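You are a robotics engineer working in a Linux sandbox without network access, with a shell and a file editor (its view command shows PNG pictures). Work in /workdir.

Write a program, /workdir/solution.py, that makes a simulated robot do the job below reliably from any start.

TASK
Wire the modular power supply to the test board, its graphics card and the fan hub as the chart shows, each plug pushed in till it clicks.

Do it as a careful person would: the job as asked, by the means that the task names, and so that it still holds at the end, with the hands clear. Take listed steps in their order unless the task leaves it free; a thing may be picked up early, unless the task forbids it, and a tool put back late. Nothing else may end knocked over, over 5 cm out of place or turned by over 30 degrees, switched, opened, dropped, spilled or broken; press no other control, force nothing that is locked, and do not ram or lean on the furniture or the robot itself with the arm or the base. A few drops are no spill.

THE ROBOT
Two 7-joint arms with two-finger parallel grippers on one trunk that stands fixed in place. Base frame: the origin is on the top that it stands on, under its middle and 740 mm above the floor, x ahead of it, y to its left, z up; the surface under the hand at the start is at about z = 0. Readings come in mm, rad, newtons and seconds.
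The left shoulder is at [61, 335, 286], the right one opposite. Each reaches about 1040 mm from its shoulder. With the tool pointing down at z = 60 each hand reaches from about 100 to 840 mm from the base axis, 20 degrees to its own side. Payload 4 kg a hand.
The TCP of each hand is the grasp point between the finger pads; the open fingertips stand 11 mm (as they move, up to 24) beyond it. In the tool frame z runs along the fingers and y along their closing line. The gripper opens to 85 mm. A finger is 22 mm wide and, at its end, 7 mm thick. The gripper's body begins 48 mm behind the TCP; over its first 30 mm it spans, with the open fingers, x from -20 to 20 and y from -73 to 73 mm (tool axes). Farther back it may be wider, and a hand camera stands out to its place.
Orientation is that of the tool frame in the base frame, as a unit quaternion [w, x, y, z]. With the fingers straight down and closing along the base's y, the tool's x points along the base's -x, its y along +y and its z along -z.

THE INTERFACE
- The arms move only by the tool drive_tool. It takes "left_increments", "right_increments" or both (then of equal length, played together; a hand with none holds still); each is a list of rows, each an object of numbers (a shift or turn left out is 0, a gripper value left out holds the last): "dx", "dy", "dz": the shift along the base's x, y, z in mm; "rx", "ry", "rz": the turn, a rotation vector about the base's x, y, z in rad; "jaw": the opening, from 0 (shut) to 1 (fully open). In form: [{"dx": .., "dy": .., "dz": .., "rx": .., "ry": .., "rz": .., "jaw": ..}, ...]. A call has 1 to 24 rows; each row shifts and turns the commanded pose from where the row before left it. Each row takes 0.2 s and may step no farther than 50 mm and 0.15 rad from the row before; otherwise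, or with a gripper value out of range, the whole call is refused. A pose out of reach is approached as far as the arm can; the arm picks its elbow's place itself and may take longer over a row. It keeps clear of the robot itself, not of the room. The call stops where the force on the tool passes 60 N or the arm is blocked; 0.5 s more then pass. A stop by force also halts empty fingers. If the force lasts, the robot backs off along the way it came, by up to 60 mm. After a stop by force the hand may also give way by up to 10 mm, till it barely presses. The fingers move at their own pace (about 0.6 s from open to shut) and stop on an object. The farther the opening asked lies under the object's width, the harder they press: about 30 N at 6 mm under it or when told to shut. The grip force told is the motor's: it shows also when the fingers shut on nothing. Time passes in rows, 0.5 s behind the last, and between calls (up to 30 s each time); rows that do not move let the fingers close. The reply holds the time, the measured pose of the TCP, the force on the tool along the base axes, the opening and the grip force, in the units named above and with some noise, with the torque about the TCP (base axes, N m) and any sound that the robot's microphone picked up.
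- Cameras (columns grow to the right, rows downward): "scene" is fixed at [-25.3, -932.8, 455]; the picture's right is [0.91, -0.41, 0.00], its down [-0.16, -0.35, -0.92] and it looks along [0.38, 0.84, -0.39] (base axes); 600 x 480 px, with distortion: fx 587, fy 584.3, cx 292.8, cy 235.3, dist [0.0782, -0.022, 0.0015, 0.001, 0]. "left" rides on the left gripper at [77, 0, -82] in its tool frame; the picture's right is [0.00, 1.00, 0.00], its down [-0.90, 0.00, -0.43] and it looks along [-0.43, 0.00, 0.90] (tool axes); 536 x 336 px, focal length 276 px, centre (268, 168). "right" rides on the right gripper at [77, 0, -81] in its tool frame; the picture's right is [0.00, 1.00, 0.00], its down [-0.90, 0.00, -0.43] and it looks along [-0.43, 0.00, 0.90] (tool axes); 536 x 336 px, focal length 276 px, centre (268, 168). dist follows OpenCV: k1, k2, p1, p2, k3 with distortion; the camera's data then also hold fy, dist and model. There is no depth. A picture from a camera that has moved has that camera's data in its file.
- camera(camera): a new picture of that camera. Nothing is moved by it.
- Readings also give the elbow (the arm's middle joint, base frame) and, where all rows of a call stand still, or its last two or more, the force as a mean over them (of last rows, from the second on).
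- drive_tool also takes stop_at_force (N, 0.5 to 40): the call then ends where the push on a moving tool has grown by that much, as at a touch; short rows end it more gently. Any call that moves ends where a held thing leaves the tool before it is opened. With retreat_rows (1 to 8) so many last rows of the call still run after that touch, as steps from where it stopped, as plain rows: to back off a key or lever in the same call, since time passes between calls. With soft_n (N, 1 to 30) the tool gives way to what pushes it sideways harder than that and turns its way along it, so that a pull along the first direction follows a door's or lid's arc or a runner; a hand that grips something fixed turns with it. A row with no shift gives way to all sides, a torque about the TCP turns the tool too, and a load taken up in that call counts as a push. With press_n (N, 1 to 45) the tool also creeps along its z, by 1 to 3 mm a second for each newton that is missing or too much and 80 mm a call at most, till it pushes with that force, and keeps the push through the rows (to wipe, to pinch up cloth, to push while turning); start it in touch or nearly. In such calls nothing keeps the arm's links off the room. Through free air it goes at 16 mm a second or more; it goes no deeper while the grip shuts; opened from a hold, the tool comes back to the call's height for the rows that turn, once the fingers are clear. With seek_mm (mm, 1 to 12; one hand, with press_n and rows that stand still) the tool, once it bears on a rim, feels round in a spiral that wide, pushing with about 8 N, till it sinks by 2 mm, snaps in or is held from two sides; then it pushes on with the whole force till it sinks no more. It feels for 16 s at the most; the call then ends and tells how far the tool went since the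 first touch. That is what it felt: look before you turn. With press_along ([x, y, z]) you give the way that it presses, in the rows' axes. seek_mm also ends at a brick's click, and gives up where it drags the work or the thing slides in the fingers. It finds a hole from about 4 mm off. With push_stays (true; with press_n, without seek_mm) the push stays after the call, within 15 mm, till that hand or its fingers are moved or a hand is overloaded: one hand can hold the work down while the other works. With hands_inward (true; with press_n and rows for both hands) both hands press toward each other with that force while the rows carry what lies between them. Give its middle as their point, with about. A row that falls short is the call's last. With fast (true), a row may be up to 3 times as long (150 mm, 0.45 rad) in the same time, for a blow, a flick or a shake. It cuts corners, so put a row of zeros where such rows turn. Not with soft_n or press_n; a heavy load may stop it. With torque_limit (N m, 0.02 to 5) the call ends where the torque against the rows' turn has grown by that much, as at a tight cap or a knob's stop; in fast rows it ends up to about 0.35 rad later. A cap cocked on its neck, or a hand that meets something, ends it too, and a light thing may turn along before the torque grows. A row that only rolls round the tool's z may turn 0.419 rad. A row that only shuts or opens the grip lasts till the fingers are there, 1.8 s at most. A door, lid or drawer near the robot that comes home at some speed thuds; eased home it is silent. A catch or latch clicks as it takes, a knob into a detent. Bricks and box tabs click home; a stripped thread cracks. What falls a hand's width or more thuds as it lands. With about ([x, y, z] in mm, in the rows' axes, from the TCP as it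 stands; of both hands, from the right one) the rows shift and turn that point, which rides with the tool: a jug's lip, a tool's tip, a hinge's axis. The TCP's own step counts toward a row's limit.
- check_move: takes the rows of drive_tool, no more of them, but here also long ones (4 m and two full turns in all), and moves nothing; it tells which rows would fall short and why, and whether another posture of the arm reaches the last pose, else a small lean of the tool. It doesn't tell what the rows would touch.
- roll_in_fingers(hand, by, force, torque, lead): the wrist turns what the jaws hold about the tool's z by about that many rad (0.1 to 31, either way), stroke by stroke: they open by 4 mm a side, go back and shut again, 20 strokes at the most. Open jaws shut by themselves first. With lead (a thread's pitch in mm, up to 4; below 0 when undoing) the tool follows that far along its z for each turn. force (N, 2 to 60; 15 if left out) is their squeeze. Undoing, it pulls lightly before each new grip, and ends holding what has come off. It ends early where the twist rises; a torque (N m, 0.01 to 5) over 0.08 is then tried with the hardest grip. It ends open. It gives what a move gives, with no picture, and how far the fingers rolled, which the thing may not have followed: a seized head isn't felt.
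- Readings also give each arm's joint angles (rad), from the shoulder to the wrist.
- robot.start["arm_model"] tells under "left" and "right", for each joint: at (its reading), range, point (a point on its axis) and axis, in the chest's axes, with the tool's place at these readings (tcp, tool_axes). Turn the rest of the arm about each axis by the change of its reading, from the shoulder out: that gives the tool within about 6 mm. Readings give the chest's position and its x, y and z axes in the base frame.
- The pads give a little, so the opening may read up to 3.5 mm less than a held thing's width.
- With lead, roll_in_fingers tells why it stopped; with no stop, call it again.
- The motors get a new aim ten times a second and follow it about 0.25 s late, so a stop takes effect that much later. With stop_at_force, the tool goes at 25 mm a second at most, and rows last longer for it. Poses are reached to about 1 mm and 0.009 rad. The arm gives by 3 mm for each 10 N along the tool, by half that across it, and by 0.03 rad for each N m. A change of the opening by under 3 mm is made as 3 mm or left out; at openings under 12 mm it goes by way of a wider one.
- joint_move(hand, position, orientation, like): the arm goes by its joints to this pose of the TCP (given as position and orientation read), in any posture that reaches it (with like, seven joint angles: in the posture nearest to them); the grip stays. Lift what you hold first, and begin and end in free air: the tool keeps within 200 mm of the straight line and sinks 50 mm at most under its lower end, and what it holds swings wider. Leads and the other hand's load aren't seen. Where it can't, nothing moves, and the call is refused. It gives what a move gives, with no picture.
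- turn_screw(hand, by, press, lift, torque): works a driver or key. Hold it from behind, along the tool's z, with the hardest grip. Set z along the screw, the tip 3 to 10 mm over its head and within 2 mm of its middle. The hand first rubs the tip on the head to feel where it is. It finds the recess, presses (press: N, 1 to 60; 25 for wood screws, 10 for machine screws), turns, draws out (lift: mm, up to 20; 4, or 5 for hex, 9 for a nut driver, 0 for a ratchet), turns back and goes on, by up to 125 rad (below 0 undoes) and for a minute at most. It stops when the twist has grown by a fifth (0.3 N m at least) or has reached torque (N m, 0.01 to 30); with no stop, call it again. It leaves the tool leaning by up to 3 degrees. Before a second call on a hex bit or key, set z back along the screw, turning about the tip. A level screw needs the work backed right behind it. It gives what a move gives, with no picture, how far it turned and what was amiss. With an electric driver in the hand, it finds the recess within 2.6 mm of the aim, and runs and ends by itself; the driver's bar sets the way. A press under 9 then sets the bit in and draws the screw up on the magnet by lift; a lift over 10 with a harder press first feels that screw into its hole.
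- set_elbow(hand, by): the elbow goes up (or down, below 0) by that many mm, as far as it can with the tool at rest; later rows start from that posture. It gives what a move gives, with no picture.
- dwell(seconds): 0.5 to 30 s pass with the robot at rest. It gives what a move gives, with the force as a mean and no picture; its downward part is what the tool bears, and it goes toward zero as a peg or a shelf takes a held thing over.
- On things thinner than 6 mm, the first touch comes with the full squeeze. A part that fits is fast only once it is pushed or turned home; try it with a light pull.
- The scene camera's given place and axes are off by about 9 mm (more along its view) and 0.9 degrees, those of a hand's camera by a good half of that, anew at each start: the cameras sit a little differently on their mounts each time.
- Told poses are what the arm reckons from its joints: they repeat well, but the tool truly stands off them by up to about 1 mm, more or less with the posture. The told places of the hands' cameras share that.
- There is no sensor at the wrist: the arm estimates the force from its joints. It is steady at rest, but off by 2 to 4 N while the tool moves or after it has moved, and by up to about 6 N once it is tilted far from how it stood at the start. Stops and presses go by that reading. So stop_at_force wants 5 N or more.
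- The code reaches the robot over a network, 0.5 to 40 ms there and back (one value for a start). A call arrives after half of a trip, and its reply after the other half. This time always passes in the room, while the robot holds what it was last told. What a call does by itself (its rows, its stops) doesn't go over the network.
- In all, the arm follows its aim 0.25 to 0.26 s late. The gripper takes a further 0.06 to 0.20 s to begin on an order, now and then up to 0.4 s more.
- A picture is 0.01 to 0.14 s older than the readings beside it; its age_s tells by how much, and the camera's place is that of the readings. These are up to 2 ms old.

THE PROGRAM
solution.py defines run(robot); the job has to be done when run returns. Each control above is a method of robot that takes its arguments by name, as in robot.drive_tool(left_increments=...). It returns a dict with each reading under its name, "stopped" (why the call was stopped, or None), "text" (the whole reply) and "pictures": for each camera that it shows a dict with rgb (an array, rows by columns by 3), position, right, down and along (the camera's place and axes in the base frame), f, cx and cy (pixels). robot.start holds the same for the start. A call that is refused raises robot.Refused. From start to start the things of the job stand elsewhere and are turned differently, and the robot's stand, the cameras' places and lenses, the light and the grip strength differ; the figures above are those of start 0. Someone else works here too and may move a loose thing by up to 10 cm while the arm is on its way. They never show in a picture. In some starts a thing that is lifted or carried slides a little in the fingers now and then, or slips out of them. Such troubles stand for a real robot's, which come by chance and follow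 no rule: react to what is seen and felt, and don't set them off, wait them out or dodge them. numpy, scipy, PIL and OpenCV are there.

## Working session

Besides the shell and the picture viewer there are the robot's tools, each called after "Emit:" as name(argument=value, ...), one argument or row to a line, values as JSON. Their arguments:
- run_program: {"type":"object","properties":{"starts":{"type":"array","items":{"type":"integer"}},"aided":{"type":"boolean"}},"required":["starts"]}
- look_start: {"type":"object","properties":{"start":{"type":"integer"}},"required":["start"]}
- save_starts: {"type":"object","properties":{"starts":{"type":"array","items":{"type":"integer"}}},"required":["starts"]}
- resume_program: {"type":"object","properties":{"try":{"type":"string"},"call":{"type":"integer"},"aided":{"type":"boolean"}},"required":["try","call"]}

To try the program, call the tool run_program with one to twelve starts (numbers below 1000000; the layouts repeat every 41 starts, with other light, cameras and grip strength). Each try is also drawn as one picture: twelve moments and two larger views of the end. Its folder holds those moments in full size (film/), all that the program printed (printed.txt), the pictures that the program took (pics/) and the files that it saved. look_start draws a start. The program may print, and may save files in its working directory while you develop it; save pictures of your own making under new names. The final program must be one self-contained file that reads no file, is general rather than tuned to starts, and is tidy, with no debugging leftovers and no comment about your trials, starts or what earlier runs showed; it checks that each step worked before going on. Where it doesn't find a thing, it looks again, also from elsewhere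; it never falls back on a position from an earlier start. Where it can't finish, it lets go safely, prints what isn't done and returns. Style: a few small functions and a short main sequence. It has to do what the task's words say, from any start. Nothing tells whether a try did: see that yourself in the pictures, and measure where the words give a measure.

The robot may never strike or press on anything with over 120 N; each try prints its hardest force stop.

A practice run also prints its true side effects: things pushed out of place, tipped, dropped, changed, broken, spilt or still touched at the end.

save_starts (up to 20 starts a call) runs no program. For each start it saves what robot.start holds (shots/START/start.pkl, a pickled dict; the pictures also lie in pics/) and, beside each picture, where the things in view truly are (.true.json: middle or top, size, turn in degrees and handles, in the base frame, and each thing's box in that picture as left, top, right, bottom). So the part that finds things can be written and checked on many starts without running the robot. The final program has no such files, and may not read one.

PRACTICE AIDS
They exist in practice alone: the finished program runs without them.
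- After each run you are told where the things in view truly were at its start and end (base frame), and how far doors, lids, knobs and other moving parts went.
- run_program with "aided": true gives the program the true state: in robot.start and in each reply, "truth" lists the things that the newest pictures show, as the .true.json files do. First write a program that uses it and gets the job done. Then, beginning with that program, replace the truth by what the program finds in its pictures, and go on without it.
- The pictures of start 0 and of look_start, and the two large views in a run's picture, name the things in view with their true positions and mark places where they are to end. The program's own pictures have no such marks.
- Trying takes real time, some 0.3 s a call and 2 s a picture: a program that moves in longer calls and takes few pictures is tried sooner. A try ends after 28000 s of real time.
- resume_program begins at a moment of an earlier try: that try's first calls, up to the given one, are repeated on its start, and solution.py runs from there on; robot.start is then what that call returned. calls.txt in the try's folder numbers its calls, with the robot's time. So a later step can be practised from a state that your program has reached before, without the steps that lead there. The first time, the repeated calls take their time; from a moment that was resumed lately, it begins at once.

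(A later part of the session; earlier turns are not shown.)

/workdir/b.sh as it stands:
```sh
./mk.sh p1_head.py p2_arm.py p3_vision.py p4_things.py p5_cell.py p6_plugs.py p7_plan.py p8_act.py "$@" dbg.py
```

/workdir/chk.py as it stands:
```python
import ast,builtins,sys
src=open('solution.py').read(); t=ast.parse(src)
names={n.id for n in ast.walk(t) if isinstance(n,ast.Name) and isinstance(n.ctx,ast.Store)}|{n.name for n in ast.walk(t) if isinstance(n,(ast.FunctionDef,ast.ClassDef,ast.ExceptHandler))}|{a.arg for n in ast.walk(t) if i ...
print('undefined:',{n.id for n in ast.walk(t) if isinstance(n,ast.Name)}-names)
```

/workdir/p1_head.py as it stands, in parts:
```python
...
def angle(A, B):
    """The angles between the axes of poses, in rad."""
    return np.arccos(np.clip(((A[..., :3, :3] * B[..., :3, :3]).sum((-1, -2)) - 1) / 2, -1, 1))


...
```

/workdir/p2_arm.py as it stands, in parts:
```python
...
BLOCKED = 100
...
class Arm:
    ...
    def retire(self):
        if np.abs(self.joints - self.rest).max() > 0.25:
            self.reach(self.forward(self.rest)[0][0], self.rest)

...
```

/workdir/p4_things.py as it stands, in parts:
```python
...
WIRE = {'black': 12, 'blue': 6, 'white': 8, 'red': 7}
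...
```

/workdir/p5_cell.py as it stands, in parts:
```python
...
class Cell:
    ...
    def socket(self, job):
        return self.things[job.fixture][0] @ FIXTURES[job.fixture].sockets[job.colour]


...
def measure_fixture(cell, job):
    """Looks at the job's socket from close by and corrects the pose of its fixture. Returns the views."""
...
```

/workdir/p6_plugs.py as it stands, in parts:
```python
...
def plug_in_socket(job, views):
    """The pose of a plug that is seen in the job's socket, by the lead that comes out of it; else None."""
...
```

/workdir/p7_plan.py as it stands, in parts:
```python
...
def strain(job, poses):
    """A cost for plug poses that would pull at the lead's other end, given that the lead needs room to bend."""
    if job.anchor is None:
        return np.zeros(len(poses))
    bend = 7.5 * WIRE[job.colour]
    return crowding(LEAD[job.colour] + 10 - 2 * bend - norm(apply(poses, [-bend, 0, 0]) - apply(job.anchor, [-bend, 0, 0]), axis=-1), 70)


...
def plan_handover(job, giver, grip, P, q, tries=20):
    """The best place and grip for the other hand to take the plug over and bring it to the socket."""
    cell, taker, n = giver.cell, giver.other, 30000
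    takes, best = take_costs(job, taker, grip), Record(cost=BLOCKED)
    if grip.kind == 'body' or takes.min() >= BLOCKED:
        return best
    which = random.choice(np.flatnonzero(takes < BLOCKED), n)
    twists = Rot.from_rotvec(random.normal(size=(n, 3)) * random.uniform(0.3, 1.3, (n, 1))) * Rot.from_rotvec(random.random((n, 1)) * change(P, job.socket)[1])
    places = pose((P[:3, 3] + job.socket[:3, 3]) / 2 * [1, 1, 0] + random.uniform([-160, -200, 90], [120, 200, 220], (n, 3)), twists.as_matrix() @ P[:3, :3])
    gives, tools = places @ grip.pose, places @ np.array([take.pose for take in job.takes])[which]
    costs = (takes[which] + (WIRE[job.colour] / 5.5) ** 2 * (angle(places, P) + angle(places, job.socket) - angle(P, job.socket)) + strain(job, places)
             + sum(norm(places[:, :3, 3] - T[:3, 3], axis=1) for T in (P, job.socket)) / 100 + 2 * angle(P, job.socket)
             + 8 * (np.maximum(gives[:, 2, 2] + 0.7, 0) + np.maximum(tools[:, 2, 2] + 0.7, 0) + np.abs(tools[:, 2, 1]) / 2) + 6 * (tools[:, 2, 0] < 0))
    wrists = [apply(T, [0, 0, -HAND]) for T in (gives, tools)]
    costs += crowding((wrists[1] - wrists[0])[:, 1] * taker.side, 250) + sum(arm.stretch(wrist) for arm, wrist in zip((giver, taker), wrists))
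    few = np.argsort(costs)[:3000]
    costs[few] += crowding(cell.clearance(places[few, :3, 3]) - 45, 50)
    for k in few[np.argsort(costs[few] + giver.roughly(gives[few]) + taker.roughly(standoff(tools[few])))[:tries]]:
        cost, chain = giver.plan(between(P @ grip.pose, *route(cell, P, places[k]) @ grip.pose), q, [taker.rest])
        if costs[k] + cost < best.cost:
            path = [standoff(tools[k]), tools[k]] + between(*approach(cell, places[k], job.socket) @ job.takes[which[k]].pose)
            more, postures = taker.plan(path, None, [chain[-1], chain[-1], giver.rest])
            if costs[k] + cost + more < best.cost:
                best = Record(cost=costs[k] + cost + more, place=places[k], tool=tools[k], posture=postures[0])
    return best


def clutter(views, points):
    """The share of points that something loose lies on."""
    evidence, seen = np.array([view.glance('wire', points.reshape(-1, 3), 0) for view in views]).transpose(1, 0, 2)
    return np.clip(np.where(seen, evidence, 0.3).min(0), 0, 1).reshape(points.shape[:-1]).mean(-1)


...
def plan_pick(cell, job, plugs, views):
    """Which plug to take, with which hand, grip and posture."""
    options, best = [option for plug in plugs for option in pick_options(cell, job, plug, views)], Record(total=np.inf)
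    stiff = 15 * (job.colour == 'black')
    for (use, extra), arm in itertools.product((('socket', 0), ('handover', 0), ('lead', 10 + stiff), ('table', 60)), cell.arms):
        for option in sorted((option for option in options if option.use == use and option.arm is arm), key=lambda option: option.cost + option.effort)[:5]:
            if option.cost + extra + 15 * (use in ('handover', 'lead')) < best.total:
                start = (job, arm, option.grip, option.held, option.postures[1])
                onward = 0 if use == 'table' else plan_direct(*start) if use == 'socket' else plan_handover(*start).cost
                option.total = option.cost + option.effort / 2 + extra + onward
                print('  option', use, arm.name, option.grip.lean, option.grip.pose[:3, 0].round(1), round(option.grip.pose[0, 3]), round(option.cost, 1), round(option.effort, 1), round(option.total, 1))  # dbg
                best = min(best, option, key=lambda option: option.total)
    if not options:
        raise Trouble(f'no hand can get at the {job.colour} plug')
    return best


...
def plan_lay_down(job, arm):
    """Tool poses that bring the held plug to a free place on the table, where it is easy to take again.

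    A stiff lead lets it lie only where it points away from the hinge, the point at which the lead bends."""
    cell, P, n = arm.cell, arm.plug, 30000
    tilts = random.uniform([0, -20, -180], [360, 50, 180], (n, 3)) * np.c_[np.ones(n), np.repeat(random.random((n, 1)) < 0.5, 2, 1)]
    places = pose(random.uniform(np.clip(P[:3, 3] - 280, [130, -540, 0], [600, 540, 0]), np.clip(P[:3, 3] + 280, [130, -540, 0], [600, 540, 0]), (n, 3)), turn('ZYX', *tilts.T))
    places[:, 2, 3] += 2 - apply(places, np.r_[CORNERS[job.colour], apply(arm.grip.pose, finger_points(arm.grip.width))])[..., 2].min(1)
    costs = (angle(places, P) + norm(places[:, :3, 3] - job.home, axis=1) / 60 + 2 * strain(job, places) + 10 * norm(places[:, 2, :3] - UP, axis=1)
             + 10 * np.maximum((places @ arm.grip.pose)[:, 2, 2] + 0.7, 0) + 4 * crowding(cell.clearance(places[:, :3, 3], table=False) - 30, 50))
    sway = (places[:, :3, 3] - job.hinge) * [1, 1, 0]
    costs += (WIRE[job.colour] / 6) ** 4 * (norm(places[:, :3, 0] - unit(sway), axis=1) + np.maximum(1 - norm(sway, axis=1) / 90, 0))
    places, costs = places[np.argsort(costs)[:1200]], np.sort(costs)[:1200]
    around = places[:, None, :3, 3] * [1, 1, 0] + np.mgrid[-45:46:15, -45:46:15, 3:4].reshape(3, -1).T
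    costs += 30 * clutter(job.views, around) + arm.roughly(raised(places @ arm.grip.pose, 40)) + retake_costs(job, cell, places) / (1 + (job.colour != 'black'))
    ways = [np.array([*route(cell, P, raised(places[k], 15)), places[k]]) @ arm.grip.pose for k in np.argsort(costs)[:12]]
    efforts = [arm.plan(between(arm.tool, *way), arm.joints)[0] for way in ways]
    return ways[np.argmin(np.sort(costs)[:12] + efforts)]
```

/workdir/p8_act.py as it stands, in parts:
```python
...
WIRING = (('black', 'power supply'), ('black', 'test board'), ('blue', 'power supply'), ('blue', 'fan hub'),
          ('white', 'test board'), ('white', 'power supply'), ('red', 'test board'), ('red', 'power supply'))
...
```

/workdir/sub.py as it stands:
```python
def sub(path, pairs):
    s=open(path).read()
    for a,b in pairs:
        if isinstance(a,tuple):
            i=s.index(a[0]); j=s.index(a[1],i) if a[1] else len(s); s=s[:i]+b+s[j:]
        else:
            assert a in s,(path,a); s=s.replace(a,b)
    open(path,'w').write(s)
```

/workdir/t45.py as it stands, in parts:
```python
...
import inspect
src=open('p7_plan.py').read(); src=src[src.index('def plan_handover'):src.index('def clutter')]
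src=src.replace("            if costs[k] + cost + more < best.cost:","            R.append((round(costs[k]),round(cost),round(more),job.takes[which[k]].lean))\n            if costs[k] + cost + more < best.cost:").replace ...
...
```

```bash
cd /workdir && python3 - <<'E'
from sub import sub
sub('p7_plan.py',[
("""    costs = (takes[which] + (WIRE[job.colour] / 5.5) ** 2 * (angle(places, P) + angle(places, job.socket) - angle(P, job.socket)) + strain(job, places)
""","""    detour = (angle(places, P) + angle(places, job.socket) - angle(P, job.socket)) * WIRE[job.colour]
    costs = (takes[which] + detour / 3 + BLOCKED * (detour > 24) + strain(job, places)
"""),
("('table', 60)), cell.arms):","('table', 85)), cell.arms):"),
("onward = 0 if use == 'table'","onward = 10 * (arm.side * job.home[1] < 0) if use == 'table'"),
("costs = (angle(places, P) + norm(places[:, :3, 3] - job.home","costs = (angle(places, P) * (WIRE[job.colour] / 6) ** 2 + norm(places[:, :3, 3] - job.home"),
("costs += 30 * clutter(job.views, around)","costs += 50 * clutter(job.views, around)"),
])
E
python3 t40.py 023_start25 023_start12 > o40.txt & python3 t38.py "" 019_start9 019_start17 | grep -v "^  opt\|^$"; wait; cat o40.txt
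```

```text
019_start9 ['black', 'power', 'supply', '0'] 13 -> socket left body 0 cost 34 9 42 [ 267. -330.    5.   -1.    1.   27.] 2s
019_start9 ['black', 'power', 'supply', '1'] 37 -> socket right body 0 cost 42 7 53 [ 391. -392.    4.   -1.    1.   17.] 3s
019_start9 ['black', 'test', 'board', '0'] 51 -> handover right nose -10 cost 45 8 88 [ 265. -285.    6.   -0.    1.  -18.] 13s
019_start9 ['black', 'test', 'board', '1'] 58 -> handover right nose -10 cost 53 3 91 [ 321. -353.    6.    1.    1.  -34.] 16s
019_start9 ['black', 'test', 'board', '2'] 64 -> handover right nose -10 cost 53 1 95 [ 321. -353.    5.    0.    0.  -34.] 16s
019_start9 ['blue', 'power', 'supply', '0'] 73 -> socket right body -10 cost 43 7 52 [ 431. -494.    5.    0.   -2.   -4.] 7s
019_start9 ['blue', 'power', 'supply', '1'] 97 -> socket right body -10 cost 34 6 43 [ 361. -403.    6.   -2.    6.   15.] 7s
019_start9 ['blue', 'fan', 'hub', '0'] 127 -> handover right nose 0 cost 43 5 68 [ 337. -417.    5.    0.   -1.  -32.] 7s
019_start9 ['white', 'test', 'board', '1'] 159 -> handover right nose 0 cost 40 2 64 [246. 173.   6.   2.   0.  11.] 19s
019_start9 ['white', 'power', 'supply', '0'] 177 -> socket left body -20 cost 66 4 70 [243. 219.   8. -11.  17.  58.] 6s
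019_start9 ['red', 'test', 'board', '0'] 206 -> handover left nose 0 cost 50 1 70 [368. 243.   6.   0.   0.  26.] 18s
019_start9 ['red', 'test', 'board', '1'] 215 -> handover left nose 0 cost 51 1 72 [368. 243.   6.  -0.   1.  26.] 17s
019_start9 ['red', 'power', 'supply', '0'] 239 -> lead right lead 30 cost 64 3 93 [289. 127.  13. -28.  21.  79.] 8s
019_start9 ['red', 'power', 'supply', '1'] 247 -> lead left lead 0 cost 60 2 97 [331. 193.   9.  91.  61.  41.] 5s
019_start9 ['red', 'power', 'supply', '2'] 276 -> lead right lead 30 cost 12 6 58 [ 289. -249.   29. -131.   84.   -2.] 21s
019_start17 ['black', 'power', 'supply', '0'] 13 -> socket left body 0 cost 26 4 30 [ 381. -220.    5.   -1.    0.   25.] 3s
019_start17 ['black', 'test', 'board', '0'] 27 -> handover right nose 0 cost 41 6 75 [ 380. -239.    7.    1.   -1.  -22.] 10s
019_start17 ['black', 'test', 'board', '1'] 45 -> handover right flat -170 cost 45 1 79 [ 315. -221.   27.   76.   -7.  -22.] 7s
019_start17 ['blue', 'power', 'supply', '0'] 94 -> socket right body 0 cost 43 3 46 [ 426. -472.    5.    0.   -1.  -22.] 7s
019_start17 ['blue', 'fan', 'hub', '0'] 108 -> handover right nose 0 cost 40 1 62 [ 366. -382.    6.    1.   -0.  -61.] 12s
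019_start17 ['white', 'test', 'board', '0'] 198 -> handover right nose 20 cost 29 5 53 [340. 230.   6.  -0.  -2. -19.] 15s
019_start17 ['white', 'test', 'board', '1'] 220 -> handover left nose 20 cost 36 3 60 [385. 294.  21.  16. -17. 105.] 18s
019_start17 ['white', 'test', 'board', '2'] 251 -> handover left nose 0 cost 37 2 61 [386. 293.  20.  30.  27. 109.] 14s
019_start17 ['red', 'test', 'board', '0'] 331 -> handover left nose 0 cost 44 2 66 [449. 242.   5.  -0.  -2. -11.] 15s
019_start17 ['red', 'power', 'supply', '0'] 349 -> lead right lead 45 cost 60 3 95 [ 379.  208.   14. -124.  -82.   85.] 7s
019_start17 ['red', 'power', 'supply', '1'] 358 -> lead right lead 30 cost 65 2 100 [181. 214.   8. -69. -80.  87.] 11s
023_start25 pick table left 0 133
  lay [ 233. -356.    7.    0.    0.  -36.] rel [-128. -114.    7.    0.    0.  -36.] [0.07] 3.109509419159879
    -10 handover right nose -50 106
    0 handover right nose -50 106
    15 handover right nose -60 122
  lay [ 259. -391.   14.  -14.   -9.  -66.] rel [-103. -149.   14.  -14.   -9.  -66.] [0.59] 3.553092862080187
    -10 handover right nose -50 114
    0 handover right nose -10 95
    15 handover right nose -10 92
023_start12 pick lead right -15 119
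```

```bash
cd /workdir && cat > x3.py <<'E'
_run0 = run
def run(robot):
    _run0(robot)
    cell = robot.cell
    print(' JOB end check')
    for colour, fixture in WIRING:
        job = Record(colour=colour, fixture=fixture); job.socket = cell.socket(job)
        seat = cell.seated.pop((fixture, colour), None)
        with suppress(Trouble):
            plug_in_socket(job, measure_fixture(cell, job))
        if seat: cell.seated[fixture, colour] = seat
    for arm in cell.arms:
        with suppress(Trouble):
            arm.retire()
E
./b.sh x3.py && python3 chk.py
```

```text
undefined: set()
```

Emit:
run_program(
  starts=[3,9,10,17,0,25,12,21,37,38,14,20],
  aided=true,
)

```text
start 3: the program ran to its end; ended at 2629 s after 1449 calls; force stops 0; side effects: none; picture: runs/024_start3/film.png
truly, at the start (base frame, mm): twenty-four-pin power lead middle [353.0, -325.0, 6.0]; black twenty-four-pin plug middle [426.0, -252.0, 7.0], turned -70.0 degrees; black twenty-four-pin plug middle [456.0, -333.0, 7.0], turned -70.0 degrees; eight-pin power lead middle [250.0, 298.0, 4.0]; white eight-pin plug middle [363.0, 329.0, 7.0], turned -88.0 degrees; white eight-pin plug middle [365.0, 277.0, 7.0], turned -88.0 degrees; six-pin power lead middle [210.0, 410.0, 4.0]; red six-pin plug middle [312.0, 450.0, 7.0], turned -82.0 degrees; red six-pin plug middle [319.0, 400.0, 7.0], turned -82.0 degrees; four-pin power lead middle [190.0, -412.0, 3.0]; blue four-pin plug middle [265.0, -353.0, 7.0], turned -68.0 degrees; blue four-pin plug middle [285.0, -403.0, 7.0], turned -68.0 degrees; wiring chart middle [572.0, 221.0, 133.0], turned -88.0 degrees
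truly, at the end (base frame, mm): twenty-four-pin power lead middle [311.0, 22.0, 72.0]; black twenty-four-pin plug middle [368.0, -57.0, 33.0], turned -91.0 degrees; black twenty-four-pin plug middle [347.0, 43.0, 42.0], turned -180.0 degrees; eight-pin power lead middle [327.0, 63.0, 71.0]; white eight-pin plug middle [369.0, -57.0, 66.0], turned -91.0 degrees; white eight-pin plug middle [413.0, 167.0, 42.0], turned -89.0 degrees; six-pin power lead middle [265.0, -18.0, 91.0]; red six-pin plug middle [290.0, -139.0, 8.0], turned 36.0 degrees; red six-pin plug middle [248.0, 62.0, 127.0], turned 90.0 degrees; four-pin power lead middle [250.0, -88.0, 38.0]; blue four-pin plug middle [369.0, -133.0, 31.0], turned -90.0 degrees; blue four-pin plug middle [229.0, -93.0, 36.0], turned -90.0 degrees
7 ok; 0 pops; bla-t:something is in the way of the; bla-t:left hand cannot look there; bla-t:left hand cannot look there; red-p:plug did not click; red-p:plug did not click; red-p:no loose red plug was found; red-p:plug did not click

start 9: the program ran to its end; ended at 4038 s after 2182 calls; force stops 2, the hardest at 67 N; side effects: none; picture: runs/024_start9/film.png
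truly, at the start (base frame, mm): twenty-four-pin power lead middle [195.0, -414.0, 6.0]; black twenty-four-pin plug middle [259.0, -333.0, 7.0], turned -63.0 degrees; black twenty-four-pin plug middle [298.0, -410.0, 7.0], turned -63.0 degrees; eight-pin power lead middle [120.0, 172.0, 6.0]; white eight-pin plug middle [227.0, 219.0, 8.0], turned -79.0 degrees; six-pin power lead middle [252.0, 222.0, 4.0]; red six-pin plug middle [341.0, 285.0, 7.0], turned -67.0 degrees; red six-pin plug middle [361.0, 239.0, 7.0], turned -68.0 degrees; four-pin power lead middle [330.0, -517.0, 3.0]; blue four-pin plug middle [421.0, -487.0, 7.0], turned -88.0 degrees; blue four-pin plug middle [423.0, -541.0, 7.0], turned -88.0 degrees; wiring chart middle [517.0, 139.0, 133.0], turned -94.0 degrees
truly, at the end (base frame, mm): twenty-four-pin power lead middle [176.0, -166.0, 32.0]; black twenty-four-pin plug middle [318.0, -157.0, 31.0], turned -90.0 degrees; black twenty-four-pin plug middle [84.0, -252.0, 15.0], turned 121.0 degrees; eight-pin power lead middle [324.0, -75.0, 73.0]; white eight-pin plug middle [364.0, 66.0, 42.0], turned -90.0 degrees; white eight-pin plug middle [319.0, -157.0, 65.0], turned -90.0 degrees; six-pin power lead middle [230.0, -125.0, 78.0]; red six-pin plug middle [319.0, -233.0, 66.0], turned -91.0 degrees; red six-pin plug middle [199.0, -38.0, 126.0], turned 90.0 degrees; four-pin power lead middle [196.0, -196.0, 44.0]; blue four-pin plug middle [319.0, -233.0, 31.0], turned -90.0 degrees; blue four-pin plug middle [179.0, -193.0, 36.0], turned -90.0 degrees
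7 ok; 0 pops;  not get there: No; bla-t:plug did not find the socket; bla-t:no loose black plug was found; bla-t:right arm did not get there: s; whi-p:plug did not click; whi-p:no loose white plug was found; whi-p:no loose white plug was found; red-p:plug did not find the socket; red-p:no loose red plug was found

start 10: the program ran to its end; ended at 2884 s after 1523 calls; force stops 2, the hardest at 87 N; side effects: none; picture: runs/024_start10/film.png
truly, at the start (base frame, mm): twenty-four-pin power lead middle [310.0, -333.0, 6.0]; black twenty-four-pin plug middle [379.0, -256.0, 7.0], turned -66.0 degrees; black twenty-four-pin plug middle [414.0, -334.0, 7.0], turned -66.0 degrees; eight-pin power lead middle [243.0, 220.0, 4.0]; white eight-pin plug middle [350.0, 267.0, 7.0], turned -79.0 degrees; white eight-pin plug middle [360.0, 216.0, 7.0], turned -79.0 degrees; six-pin power lead middle [218.0, 382.0, 4.0]; red six-pin plug middle [327.0, 375.0, 7.0], turned -107.0 degrees; red six-pin plug middle [313.0, 327.0, 7.0], turned -107.0 degrees; four-pin power lead middle [268.0, -455.0, 3.0]; blue four-pin plug middle [363.0, -448.0, 7.0], turned -102.0 degrees; blue four-pin plug middle [352.0, -501.0, 7.0], turned -102.0 degrees; wiring chart middle [605.0, 217.0, 133.0], turned -88.0 degrees
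truly, at the end (base frame, mm): twenty-four-pin power lead middle [338.0, -75.0, 47.0]; black twenty-four-pin plug middle [418.0, -107.0, 31.0], turned -90.0 degrees; black twenty-four-pin plug middle [287.0, -67.0, 12.0], turned -127.0 degrees; eight-pin power lead middle [373.0, 4.0, 74.0]; white eight-pin plug middle [419.0, -107.0, 65.0], turned -90.0 degrees; white eight-pin plug middle [463.0, 117.0, 42.0], turned -90.0 degrees; six-pin power lead middle [331.0, -56.0, 119.0]; red six-pin plug middle [418.0, -182.0, 66.0], turned -94.0 degrees; red six-pin plug middle [299.0, 11.0, 126.0], turned 90.0 degrees; four-pin power lead middle [295.0, -147.0, 44.0]; blue four-pin plug middle [419.0, -183.0, 32.0], turned -90.0 degrees; blue four-pin plug middle [279.0, -143.0, 36.0], turned -90.0 degrees
8 ok; 1 pops; bla-t:left arm did not get there: st; bla-t:plug did not click; the black plug came out of the power; bla-p:jaws missed the plug; bla-p:something is in the way of the; bla-t:no loose black plug was found; bla-t:no loose black plug was found; red-t:plug must be taken anew

start 17: the program ran to its end; ended at 3606 s after 1876 calls; force stops 2, the hardest at 98 N; side effects: none; picture: runs/024_start17/film.png
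truly, at the start (base frame, mm): twenty-four-pin power lead middle [307.0, -302.0, 6.0]; black twenty-four-pin plug middle [374.0, -223.0, 7.0], turned -65.0 degrees; black twenty-four-pin plug middle [411.0, -301.0, 7.0], turned -65.0 degrees; eight-pin power lead middle [239.0, 295.0, 6.0]; white eight-pin plug middle [357.0, 275.0, 7.0], turned -109.0 degrees; white eight-pin plug middle [333.0, 232.0, 7.0], turned -109.0 degrees; six-pin power lead middle [341.0, 289.0, 4.0]; red six-pin plug middle [451.0, 292.0, 7.0], turned -102.0 degrees; red six-pin plug middle [441.0, 243.0, 7.0], turned -102.0 degrees; four-pin power lead middle [324.0, -460.0, 3.0]; blue four-pin plug middle [419.0, -469.0, 7.0], turned -112.0 degrees; blue four-pin plug middle [399.0, -519.0, 7.0], turned -112.0 degrees; wiring chart middle [611.0, 227.0, 133.0], turned -93.0 degrees
truly, at the end (base frame, mm): twenty-four-pin power lead middle [299.0, -134.0, 28.0]; black twenty-four-pin plug middle [418.0, -107.0, 30.0], turned -90.0 degrees; black twenty-four-pin plug middle [336.0, -226.0, 19.0], turned -130.0 degrees; eight-pin power lead middle [391.0, 3.0, 57.0]; white eight-pin plug middle [383.0, -158.0, 13.0], turned 72.0 degrees; white eight-pin plug middle [463.0, 117.0, 42.0], turned -88.0 degrees; six-pin power lead middle [347.0, -71.0, 107.0]; red six-pin plug middle [418.0, -183.0, 65.0], turned -91.0 degrees; red six-pin plug middle [300.0, 12.0, 126.0], turned 90.0 degrees; four-pin power lead middle [297.0, -145.0, 44.0]; blue four-pin plug middle [419.0, -183.0, 32.0], turned -90.0 degrees; blue four-pin plug middle [279.0, -143.0, 36.0], turned -90.0 degrees
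7 ok; 1 pops;  plug came out of the power; bla-p:something is in the way of the; bla-t:no loose black plug was found; bla-t:plug must be taken anew; bla-t:right arm did not get there: N; whi-p:jaws missed the plug; whi-p:plug did not click; whi-p:no loose white plug was found; whi-p:something is in the way of the

start 0: the program ran to its end; ended at 2243 s after 1198 calls; force stops 0; side effects: none; picture: runs/024_start0/film.png
truly, at the start (base frame, mm): twenty-four-pin power lead middle [413.0, -442.0, 11.0]; black twenty-four-pin plug middle [463.0, -350.0, 7.0], turned -53.0 degrees; black twenty-four-pin plug middle [513.0, -420.0, 8.0], turned -52.0 degrees; eight-pin power lead middle [257.0, 162.0, 4.0]; white eight-pin plug middle [369.0, 196.0, 7.0], turned -86.0 degrees; six-pin power lead middle [278.0, 279.0, 4.0]; red six-pin plug middle [377.0, 329.0, 7.0], turned -77.0 degrees; red six-pin plug middle [388.0, 280.0, 7.0], turned -77.0 degrees; four-pin power lead middle [347.0, -484.0, 3.0]; blue four-pin plug middle [432.0, -442.0, 7.0], turned -80.0 degrees; blue four-pin plug middle [442.0, -495.0, 7.0], turned -80.0 degrees; wiring chart middle [555.0, 152.0, 133.0], turned -88.0 degrees
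truly, at the end (base frame, mm): twenty-four-pin power lead middle [311.0, -78.0, 70.0]; black twenty-four-pin plug middle [369.0, -157.0, 32.0], turned -90.0 degrees; black twenty-four-pin plug middle [347.0, -57.0, 42.0], turned 180.0 degrees; eight-pin power lead middle [358.0, -52.0, 88.0]; white eight-pin plug middle [414.0, 66.0, 42.0], turned -90.0 degrees; white eight-pin plug middle [369.0, -157.0, 66.0], turned -90.0 degrees; six-pin power lead middle [292.0, -115.0, 84.0]; red six-pin plug middle [329.0, -162.0, 7.0], turned 33.0 degrees; red six-pin plug middle [250.0, -39.0, 127.0], turned 90.0 degrees; four-pin power lead middle [244.0, -197.0, 42.0]; blue four-pin plug middle [369.0, -233.0, 31.0], turned -90.0 degrees; blue four-pin plug middle [229.0, -193.0, 36.0], turned -90.0 degrees
7 ok; 0 pops; whi-p:jaws missed the plug; red-p:plug must be taken anew; red-p:plug must be taken anew; red-p:plug did not click; red-p:no loose red plug was found

start 25: the program ran to its end; ended at 3101 s after 1637 calls; force stops 0; side effects: none; picture: runs/024_start25/film.png
truly, at the start (base frame, mm): twenty-four-pin power lead middle [190.0, -407.0, 6.0]; black twenty-four-pin plug middle [252.0, -324.0, 7.0], turned -61.0 degrees; black twenty-four-pin plug middle [293.0, -400.0, 7.0], turned -61.0 degrees; eight-pin power lead middle [87.0, 176.0, 4.0]; white eight-pin plug middle [203.0, 162.0, 7.0], turned -110.0 degrees; six-pin power lead middle [201.0, 285.0, 4.0]; red six-pin plug middle [309.0, 303.0, 7.0], turned -93.0 degrees; red six-pin plug middle [306.0, 253.0, 7.0], turned -93.0 degrees; four-pin power lead middle [334.0, -470.0, 3.0]; blue four-pin plug middle [428.0, -497.0, 7.0], turned -127.0 degrees; blue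 four-pin plug middle [395.0, -540.0, 7.0], turned -127.0 degrees; wiring chart middle [456.0, 100.0, 133.0], turned -91.0 degrees
truly, at the end (base frame, mm): twenty-four-pin power lead middle [202.0, -139.0, 76.0]; black twenty-four-pin plug middle [268.0, -207.0, 32.0], turned -91.0 degrees; black twenty-four-pin plug middle [247.0, -107.0, 42.0], turned 180.0 degrees; eight-pin power lead middle [272.0, -75.0, 75.0]; white eight-pin plug middle [313.0, 16.0, 43.0], turned -89.0 degrees; white eight-pin plug middle [221.0, -210.0, 48.0], turned 119.0 degrees; six-pin power lead middle [205.0, -165.0, 98.0]; red six-pin plug middle [247.0, -292.0, 18.0], turned -55.0 degrees; red six-pin plug middle [148.0, -88.0, 126.0], turned 90.0 degrees; four-pin power lead middle [159.0, -251.0, 52.0]; blue four-pin plug middle [129.0, -243.0, 36.0], turned -90.0 degrees; blue four-pin plug middle [268.0, -283.0, 32.0], turned -92.0 degrees
6 ok; 0 pops; n anew; whi-t:right arm did not get there: s; whi-p:plug did not click; whi-p:jaws missed the plug; whi-p:jaws missed the plug; whi-p:plug is no longer there; red-p:plug must be taken anew; red-p:plug did not find the socket; red-p:something is in the way of the; red-p:something is in the way of the

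start 12: the program ran to its end; ended at 2278 s after 1236 calls; force stops 0; side effects: none; picture: runs/024_start12/film.png
truly, at the start (base frame, mm): twenty-four-pin power lead middle [209.0, -324.0, 8.0]; black twenty-four-pin plug middle [302.0, -273.0, 7.0], turned -89.0 degrees; black twenty-four-pin plug middle [304.0, -359.0, 7.0], turned -89.0 degrees; eight-pin power lead middle [218.0, 149.0, 4.0]; white eight-pin plug middle [333.0, 168.0, 7.0], turned -94.0 degrees; white eight-pin plug middle [330.0, 116.0, 7.0], turned -94.0 degrees; six-pin power lead middle [120.0, 231.0, 4.0]; red six-pin plug middle [228.0, 252.0, 7.0], turned -92.0 degrees; red six-pin plug middle [226.0, 202.0, 7.0], turned -92.0 degrees; four-pin power lead middle [359.0, -431.0, 3.0]; blue four-pin plug middle [455.0, -441.0, 7.0], turned -117.0 degrees; blue four-pin plug middle [431.0, -490.0, 7.0], turned -117.0 degrees; wiring chart middle [521.0, 175.0, 133.0], turned -87.0 degrees
truly, at the end (base frame, mm): twenty-four-pin power lead middle [255.0, -136.0, 81.0]; black twenty-four-pin plug middle [318.0, -207.0, 33.0], turned -91.0 degrees; black twenty-four-pin plug middle [297.0, -107.0, 42.0], turned 180.0 degrees; eight-pin power lead middle [313.0, 118.0, 40.0]; white eight-pin plug middle [363.0, 17.0, 42.0], turned -91.0 degrees; six-pin power lead middle [235.0, -162.0, 107.0]; red six-pin plug middle [319.0, -283.0, 66.0], turned -91.0 degrees; red six-pin plug middle [200.0, -87.0, 126.0], turned 90.0 degrees; four-pin power lead middle [187.0, -260.0, 42.0]; blue four-pin plug middle [318.0, -283.0, 31.0], turned -88.0 degrees; blue four-pin plug middle [178.0, -243.0, 36.0], turned -90.0 degrees
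7 ok; 0 pops; bla-t:plug has turned in the fingers; whi-p:plug must be taken anew; whi-p:plug must be taken anew; whi-p:right arm did not get there: s; whi-p:jaws missed the plug; red-p:plug did not find the socket

start 21: the program ran to its end; ended at 2624 s after 1358 calls; force stops 0; side effects: none; picture: runs/024_start21/film.png
truly, at the start (base frame, mm): twenty-four-pin power lead middle [138.0, -218.0, 14.0]; black twenty-four-pin plug middle [240.0, -225.0, 7.0], turned -119.0 degrees; black twenty-four-pin plug middle [198.0, -301.0, 7.0], turned -119.0 degrees; eight-pin power lead middle [84.0, 223.0, 4.0]; white eight-pin plug middle [201.0, 223.0, 7.0], turned -103.0 degrees; six-pin power lead middle [219.0, 310.0, 4.0]; red six-pin plug middle [320.0, 267.0, 7.0], turned -126.0 degrees; red six-pin plug middle [290.0, 227.0, 7.0], turned -126.0 degrees; four-pin power lead middle [211.0, -439.0, 3.0]; blue four-pin plug middle [293.0, -390.0, 7.0], turned -75.0 degrees; blue four-pin plug middle [306.0, -442.0, 7.0], turned -75.0 degrees; wiring chart middle [492.0, 173.0, 133.0], turned -88.0 degrees
truly, at the end (base frame, mm): twenty-four-pin power lead middle [207.0, -127.0, 68.0]; black twenty-four-pin plug middle [268.0, -157.0, 32.0], turned -92.0 degrees; black twenty-four-pin plug middle [247.0, -57.0, 42.0], turned 180.0 degrees; eight-pin power lead middle [234.0, -28.0, 81.0]; white eight-pin plug middle [314.0, 67.0, 42.0], turned -89.0 degrees; six-pin power lead middle [183.0, -101.0, 106.0]; red six-pin plug middle [239.0, -240.0, 37.0], turned 14.0 degrees; red six-pin plug middle [150.0, -38.0, 126.0], turned 91.0 degrees; four-pin power lead middle [149.0, -190.0, 44.0]; blue four-pin plug middle [269.0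, -233.0, 32.0], turned -91.0 degrees; blue four-pin plug middle [129.0, -193.0, 36.0], turned -90.0 degrees
7 ok; 0 pops; bla-t:no free way for the left arm; bla-t:something is in the way of the; bla-t:left arm did not get there: No; blu-p:plug must be taken anew; whi-p:jaws missed the plug; red-p:plug must be taken anew; red-p:something is in the way of the; red-p:plug did not click; red-p:plug is no longer there

start 37: the program ran to its end; ended at 2316 s after 1230 calls; force stops 0; side effects: none; picture: runs/024_start37/film.png
truly, at the start (base frame, mm): twenty-four-pin power lead middle [179.0, -195.0, 12.0]; black twenty-four-pin plug middle [283.0, -164.0, 7.0], turned -105.0 degrees; black twenty-four-pin plug middle [260.0, -247.0, 7.0], turned -105.0 degrees; eight-pin power lead middle [207.0, 203.0, 7.0]; white eight-pin plug middle [327.0, 214.0, 7.0], turned -62.0 degrees; six-pin power lead middle [221.0, 327.0, 4.0]; red six-pin plug middle [290.0, 412.0, 7.0], turned -52.0 degrees; red six-pin plug middle [321.0, 372.0, 7.0], turned -52.0 degrees; four-pin power lead middle [262.0, -315.0, 3.0]; blue four-pin plug middle [359.0, -301.0, 7.0], turned -105.0 degrees; blue four-pin plug middle [346.0, -353.0, 7.0], turned -105.0 degrees; wiring chart middle [521.0, 207.0, 133.0], turned -82.0 degrees
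truly, at the end (base frame, mm): twenty-four-pin power lead middle [255.0, -57.0, 88.0]; black twenty-four-pin plug middle [318.0, -107.0, 32.0], turned -91.0 degrees; black twenty-four-pin plug middle [297.0, -7.0, 42.0], turned 180.0 degrees; eight-pin power lead middle [297.0, 6.0, 100.0]; white eight-pin plug middle [318.0, -107.0, 65.0], turned -90.0 degrees; white eight-pin plug middle [364.0, 117.0, 42.0], turned -90.0 degrees; six-pin power lead middle [214.0, -41.0, 78.0]; red six-pin plug middle [319.0, -128.0, 8.0], turned 42.0 degrees; red six-pin plug middle [199.0, 12.0, 126.0], turned 90.0 degrees; four-pin power lead middle [194.0, -150.0, 42.0]; blue four-pin plug middle [319.0, -183.0, 32.0], turned -90.0 degrees; blue four-pin plug middle [179.0, -143.0, 36.0], turned -90.0 degrees
7 ok; 0 pops; bla-t:left arm did not get there: No; whi-t:left arm did not get there: st; red-p:plug must be taken anew; red-p:plug did not click; red-p:something is in the way of the; red-p:no loose red plug was found

start 38: the program ran to its end; ended at 2732 s after 1472 calls; force stops 0; side effects: none; picture: runs/024_start38/film.png
truly, at the start (base frame, mm): twenty-four-pin power lead middle [225.0, -320.0, 6.0]; black twenty-four-pin plug middle [329.0, -320.0, 7.0], turned -115.0 degrees; black twenty-four-pin plug middle [293.0, -398.0, 7.0], turned -115.0 degrees; eight-pin power lead middle [295.0, 366.0, 6.0]; white eight-pin plug middle [377.0, 299.0, 7.0], turned 61.0 degrees; white eight-pin plug middle [328.0, 255.0, 7.0], turned 12.0 degrees; six-pin power lead middle [351.0, 252.0, 9.0]; red six-pin plug middle [460.0, 298.0, 9.0], turned -77.0 degrees; red six-pin plug middle [443.0, 178.0, 7.0], turned -122.0 degrees; four-pin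 power lead middle [406.0, -370.0, 3.0]; blue four-pin plug middle [500.0, -352.0, 7.0], turned -95.0 degrees; blue four-pin plug middle [495.0, -406.0, 7.0], turned -95.0 degrees; wiring chart middle [569.0, 172.0, 133.0], turned -96.0 degrees
truly, at the end (base frame, mm): twenty-four-pin power lead middle [327.0, -74.0, 64.0]; black twenty-four-pin plug middle [368.0, -157.0, 32.0], turned -91.0 degrees; black twenty-four-pin plug middle [347.0, -56.0, 42.0], turned -180.0 degrees; eight-pin power lead middle [387.0, -41.0, 50.0]; white eight-pin plug middle [413.0, 67.0, 42.0], turned -90.0 degrees; white eight-pin plug middle [372.0, -121.0, 17.0], turned 80.0 degrees; six-pin power lead middle [318.0, 1.0, 98.0]; red six-pin plug middle [250.0, -38.0, 127.0], turned 90.0 degrees; red six-pin plug middle [395.0, 130.0, 15.0], turned -116.0 degrees; four-pin power lead middle [243.0, -211.0, 45.0]; blue four-pin plug middle [369.0, -233.0, 32.0], turned -90.0 degrees; blue four-pin plug middle [229.0, -193.0, 36.0], turned -90.0 degrees
6 ok; 0 pops; u-f:left arm did not get there: No; whi-p:plug did not click; whi-p:plug did not click; whi-p:jaws missed the plug; whi-p:no loose white plug was found; red-p:no loose red plug was found; red-p:something is in the way of the; red-p:something is in the way of the; red-p:something is in the way of the

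start 14: the program ran to its end; ended at 1505 s after 849 calls; force stops 0; side effects: none; picture: runs/024_start14/film.png
truly, at the start (base frame, mm): twenty-four-pin power lead middle [293.0, -353.0, 6.0]; black twenty-four-pin plug middle [341.0, -261.0, 7.0], turned -52.0 degrees; black twenty-four-pin plug middle [394.0, -330.0, 7.0], turned -52.0 degrees; eight-pin power lead middle [304.0, 304.0, 8.0]; white eight-pin plug middle [404.0, 256.0, 7.0], turned -129.0 degrees; white eight-pin plug middle [395.0, 230.0, 7.0], turned -119.0 degrees; six-pin power lead middle [263.0, 337.0, 4.0]; red six-pin plug middle [363.0, 382.0, 7.0], turned -80.0 degrees; red six-pin plug middle [371.0, 342.0, 7.0], turned -73.0 degrees; four-pin power lead middle [459.0, -361.0, 3.0]; blue four-pin plug middle [550.0, -323.0, 7.0], turned -95.0 degrees; blue four-pin plug middle [546.0, -377.0, 7.0], turned -95.0 degrees; wiring chart middle [592.0, 204.0, 133.0], turned -84.0 degrees
truly, at the end (base frame, mm): twenty-four-pin power lead middle [360.0, -28.0, 73.0]; black twenty-four-pin plug middle [419.0, -107.0, 33.0], turned -90.0 degrees; black twenty-four-pin plug middle [397.0, -6.0, 42.0], turned -180.0 degrees; eight-pin power lead middle [375.0, 14.0, 73.0]; white eight-pin plug middle [419.0, -107.0, 66.0], turned -91.0 degrees; white eight-pin plug middle [464.0, 117.0, 42.0], turned -89.0 degrees; six-pin power lead middle [325.0, -29.0, 36.0]; red six-pin plug middle [281.0, 164.0, 28.0], turned -3.0 degrees; red six-pin plug middle [419.0, -182.0, 66.0], turned -92.0 degrees; four-pin power lead middle [291.0, -170.0, 45.0]; blue four-pin plug middle [419.0, -183.0, 32.0], turned -91.0 degrees; blue four-pin plug middle [279.0, -143.0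, 36.0], turned -90.0 degrees
7 ok; 0 pops; blu-p:plug slipped out of the finger; red-t:left hand cannot look there; red-t:left hand cannot look there; red-t:left hand cannot look there; red-t:left hand cannot look there; red-p:left arm did not get there: No; red-p:left arm did not get there: No

start 20: the program ran to its end; ended at 3238 s after 1730 calls; force stops 1, the hardest at 60 N; side effects: none; picture: runs/024_start20/film.png
truly, at the start (base frame, mm): twenty-four-pin power lead middle [265.0, -249.0, 6.0]; black twenty-four-pin plug middle [355.0, -200.0, 7.0], turned -86.0 degrees; black twenty-four-pin plug middle [363.0, -280.0, 7.0], turned -83.0 degrees; eight-pin power lead middle [317.0, 358.0, 9.0]; white eight-pin plug middle [399.0, 274.0, 7.0], turned -146.0 degrees; white eight-pin plug middle [347.0, 242.0, 7.0], turned -156.0 degrees; six-pin power lead middle [294.0, 371.0, 4.0]; red six-pin plug middle [401.0, 403.0, 7.0], turned -86.0 degrees; red six-pin plug middle [400.0, 368.0, 7.0], turned -79.0 degrees; four-pin power lead middle [384.0, -542.0, 3.0]; blue four-pin plug middle [438.0, -463.0, 7.0], turned -51.0 degrees; blue four-pin plug middle [472.0, -505.0, 7.0], turned -51.0 degrees; wiring chart middle [625.0, 205.0, 133.0], turned -95.0 degrees
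truly, at the end (base frame, mm): twenty-four-pin power lead middle [285.0, -107.0, 37.0]; black twenty-four-pin plug middle [418.0, -107.0, 30.0], turned -92.0 degrees; black twenty-four-pin plug middle [237.0, -87.0, 7.0], turned -175.0 degrees; eight-pin power lead middle [396.0, 2.0, 59.0]; white eight-pin plug middle [419.0, -107.0, 66.0], turned -91.0 degrees; white eight-pin plug middle [463.0, 117.0, 42.0], turned -90.0 degrees; six-pin power lead middle [331.0, -56.0, 106.0]; red six-pin plug middle [419.0, -183.0, 66.0], turned -91.0 degrees; red six-pin plug middle [299.0, 13.0, 126.0], turned 89.0 degrees; four-pin power lead middle [298.0, -148.0, 45.0]; blue four-pin plug middle [419.0, -183.0, 32.0], turned -91.0 degrees; blue four-pin plug middle [279.0, -143.0, 36.0], turned -90.0 degrees
7 ok; 0 pops; bla-t:jaws missed the plug; bla-t:plug did not click; bla-t:no loose black plug was found; bla-t:something is in the way of the; whi-p:plug did not click; whi-p:plug must be taken anew; whi-p:no loose white plug was found; red-t:left hand cannot look there; red-p:no free way for the left arm
```

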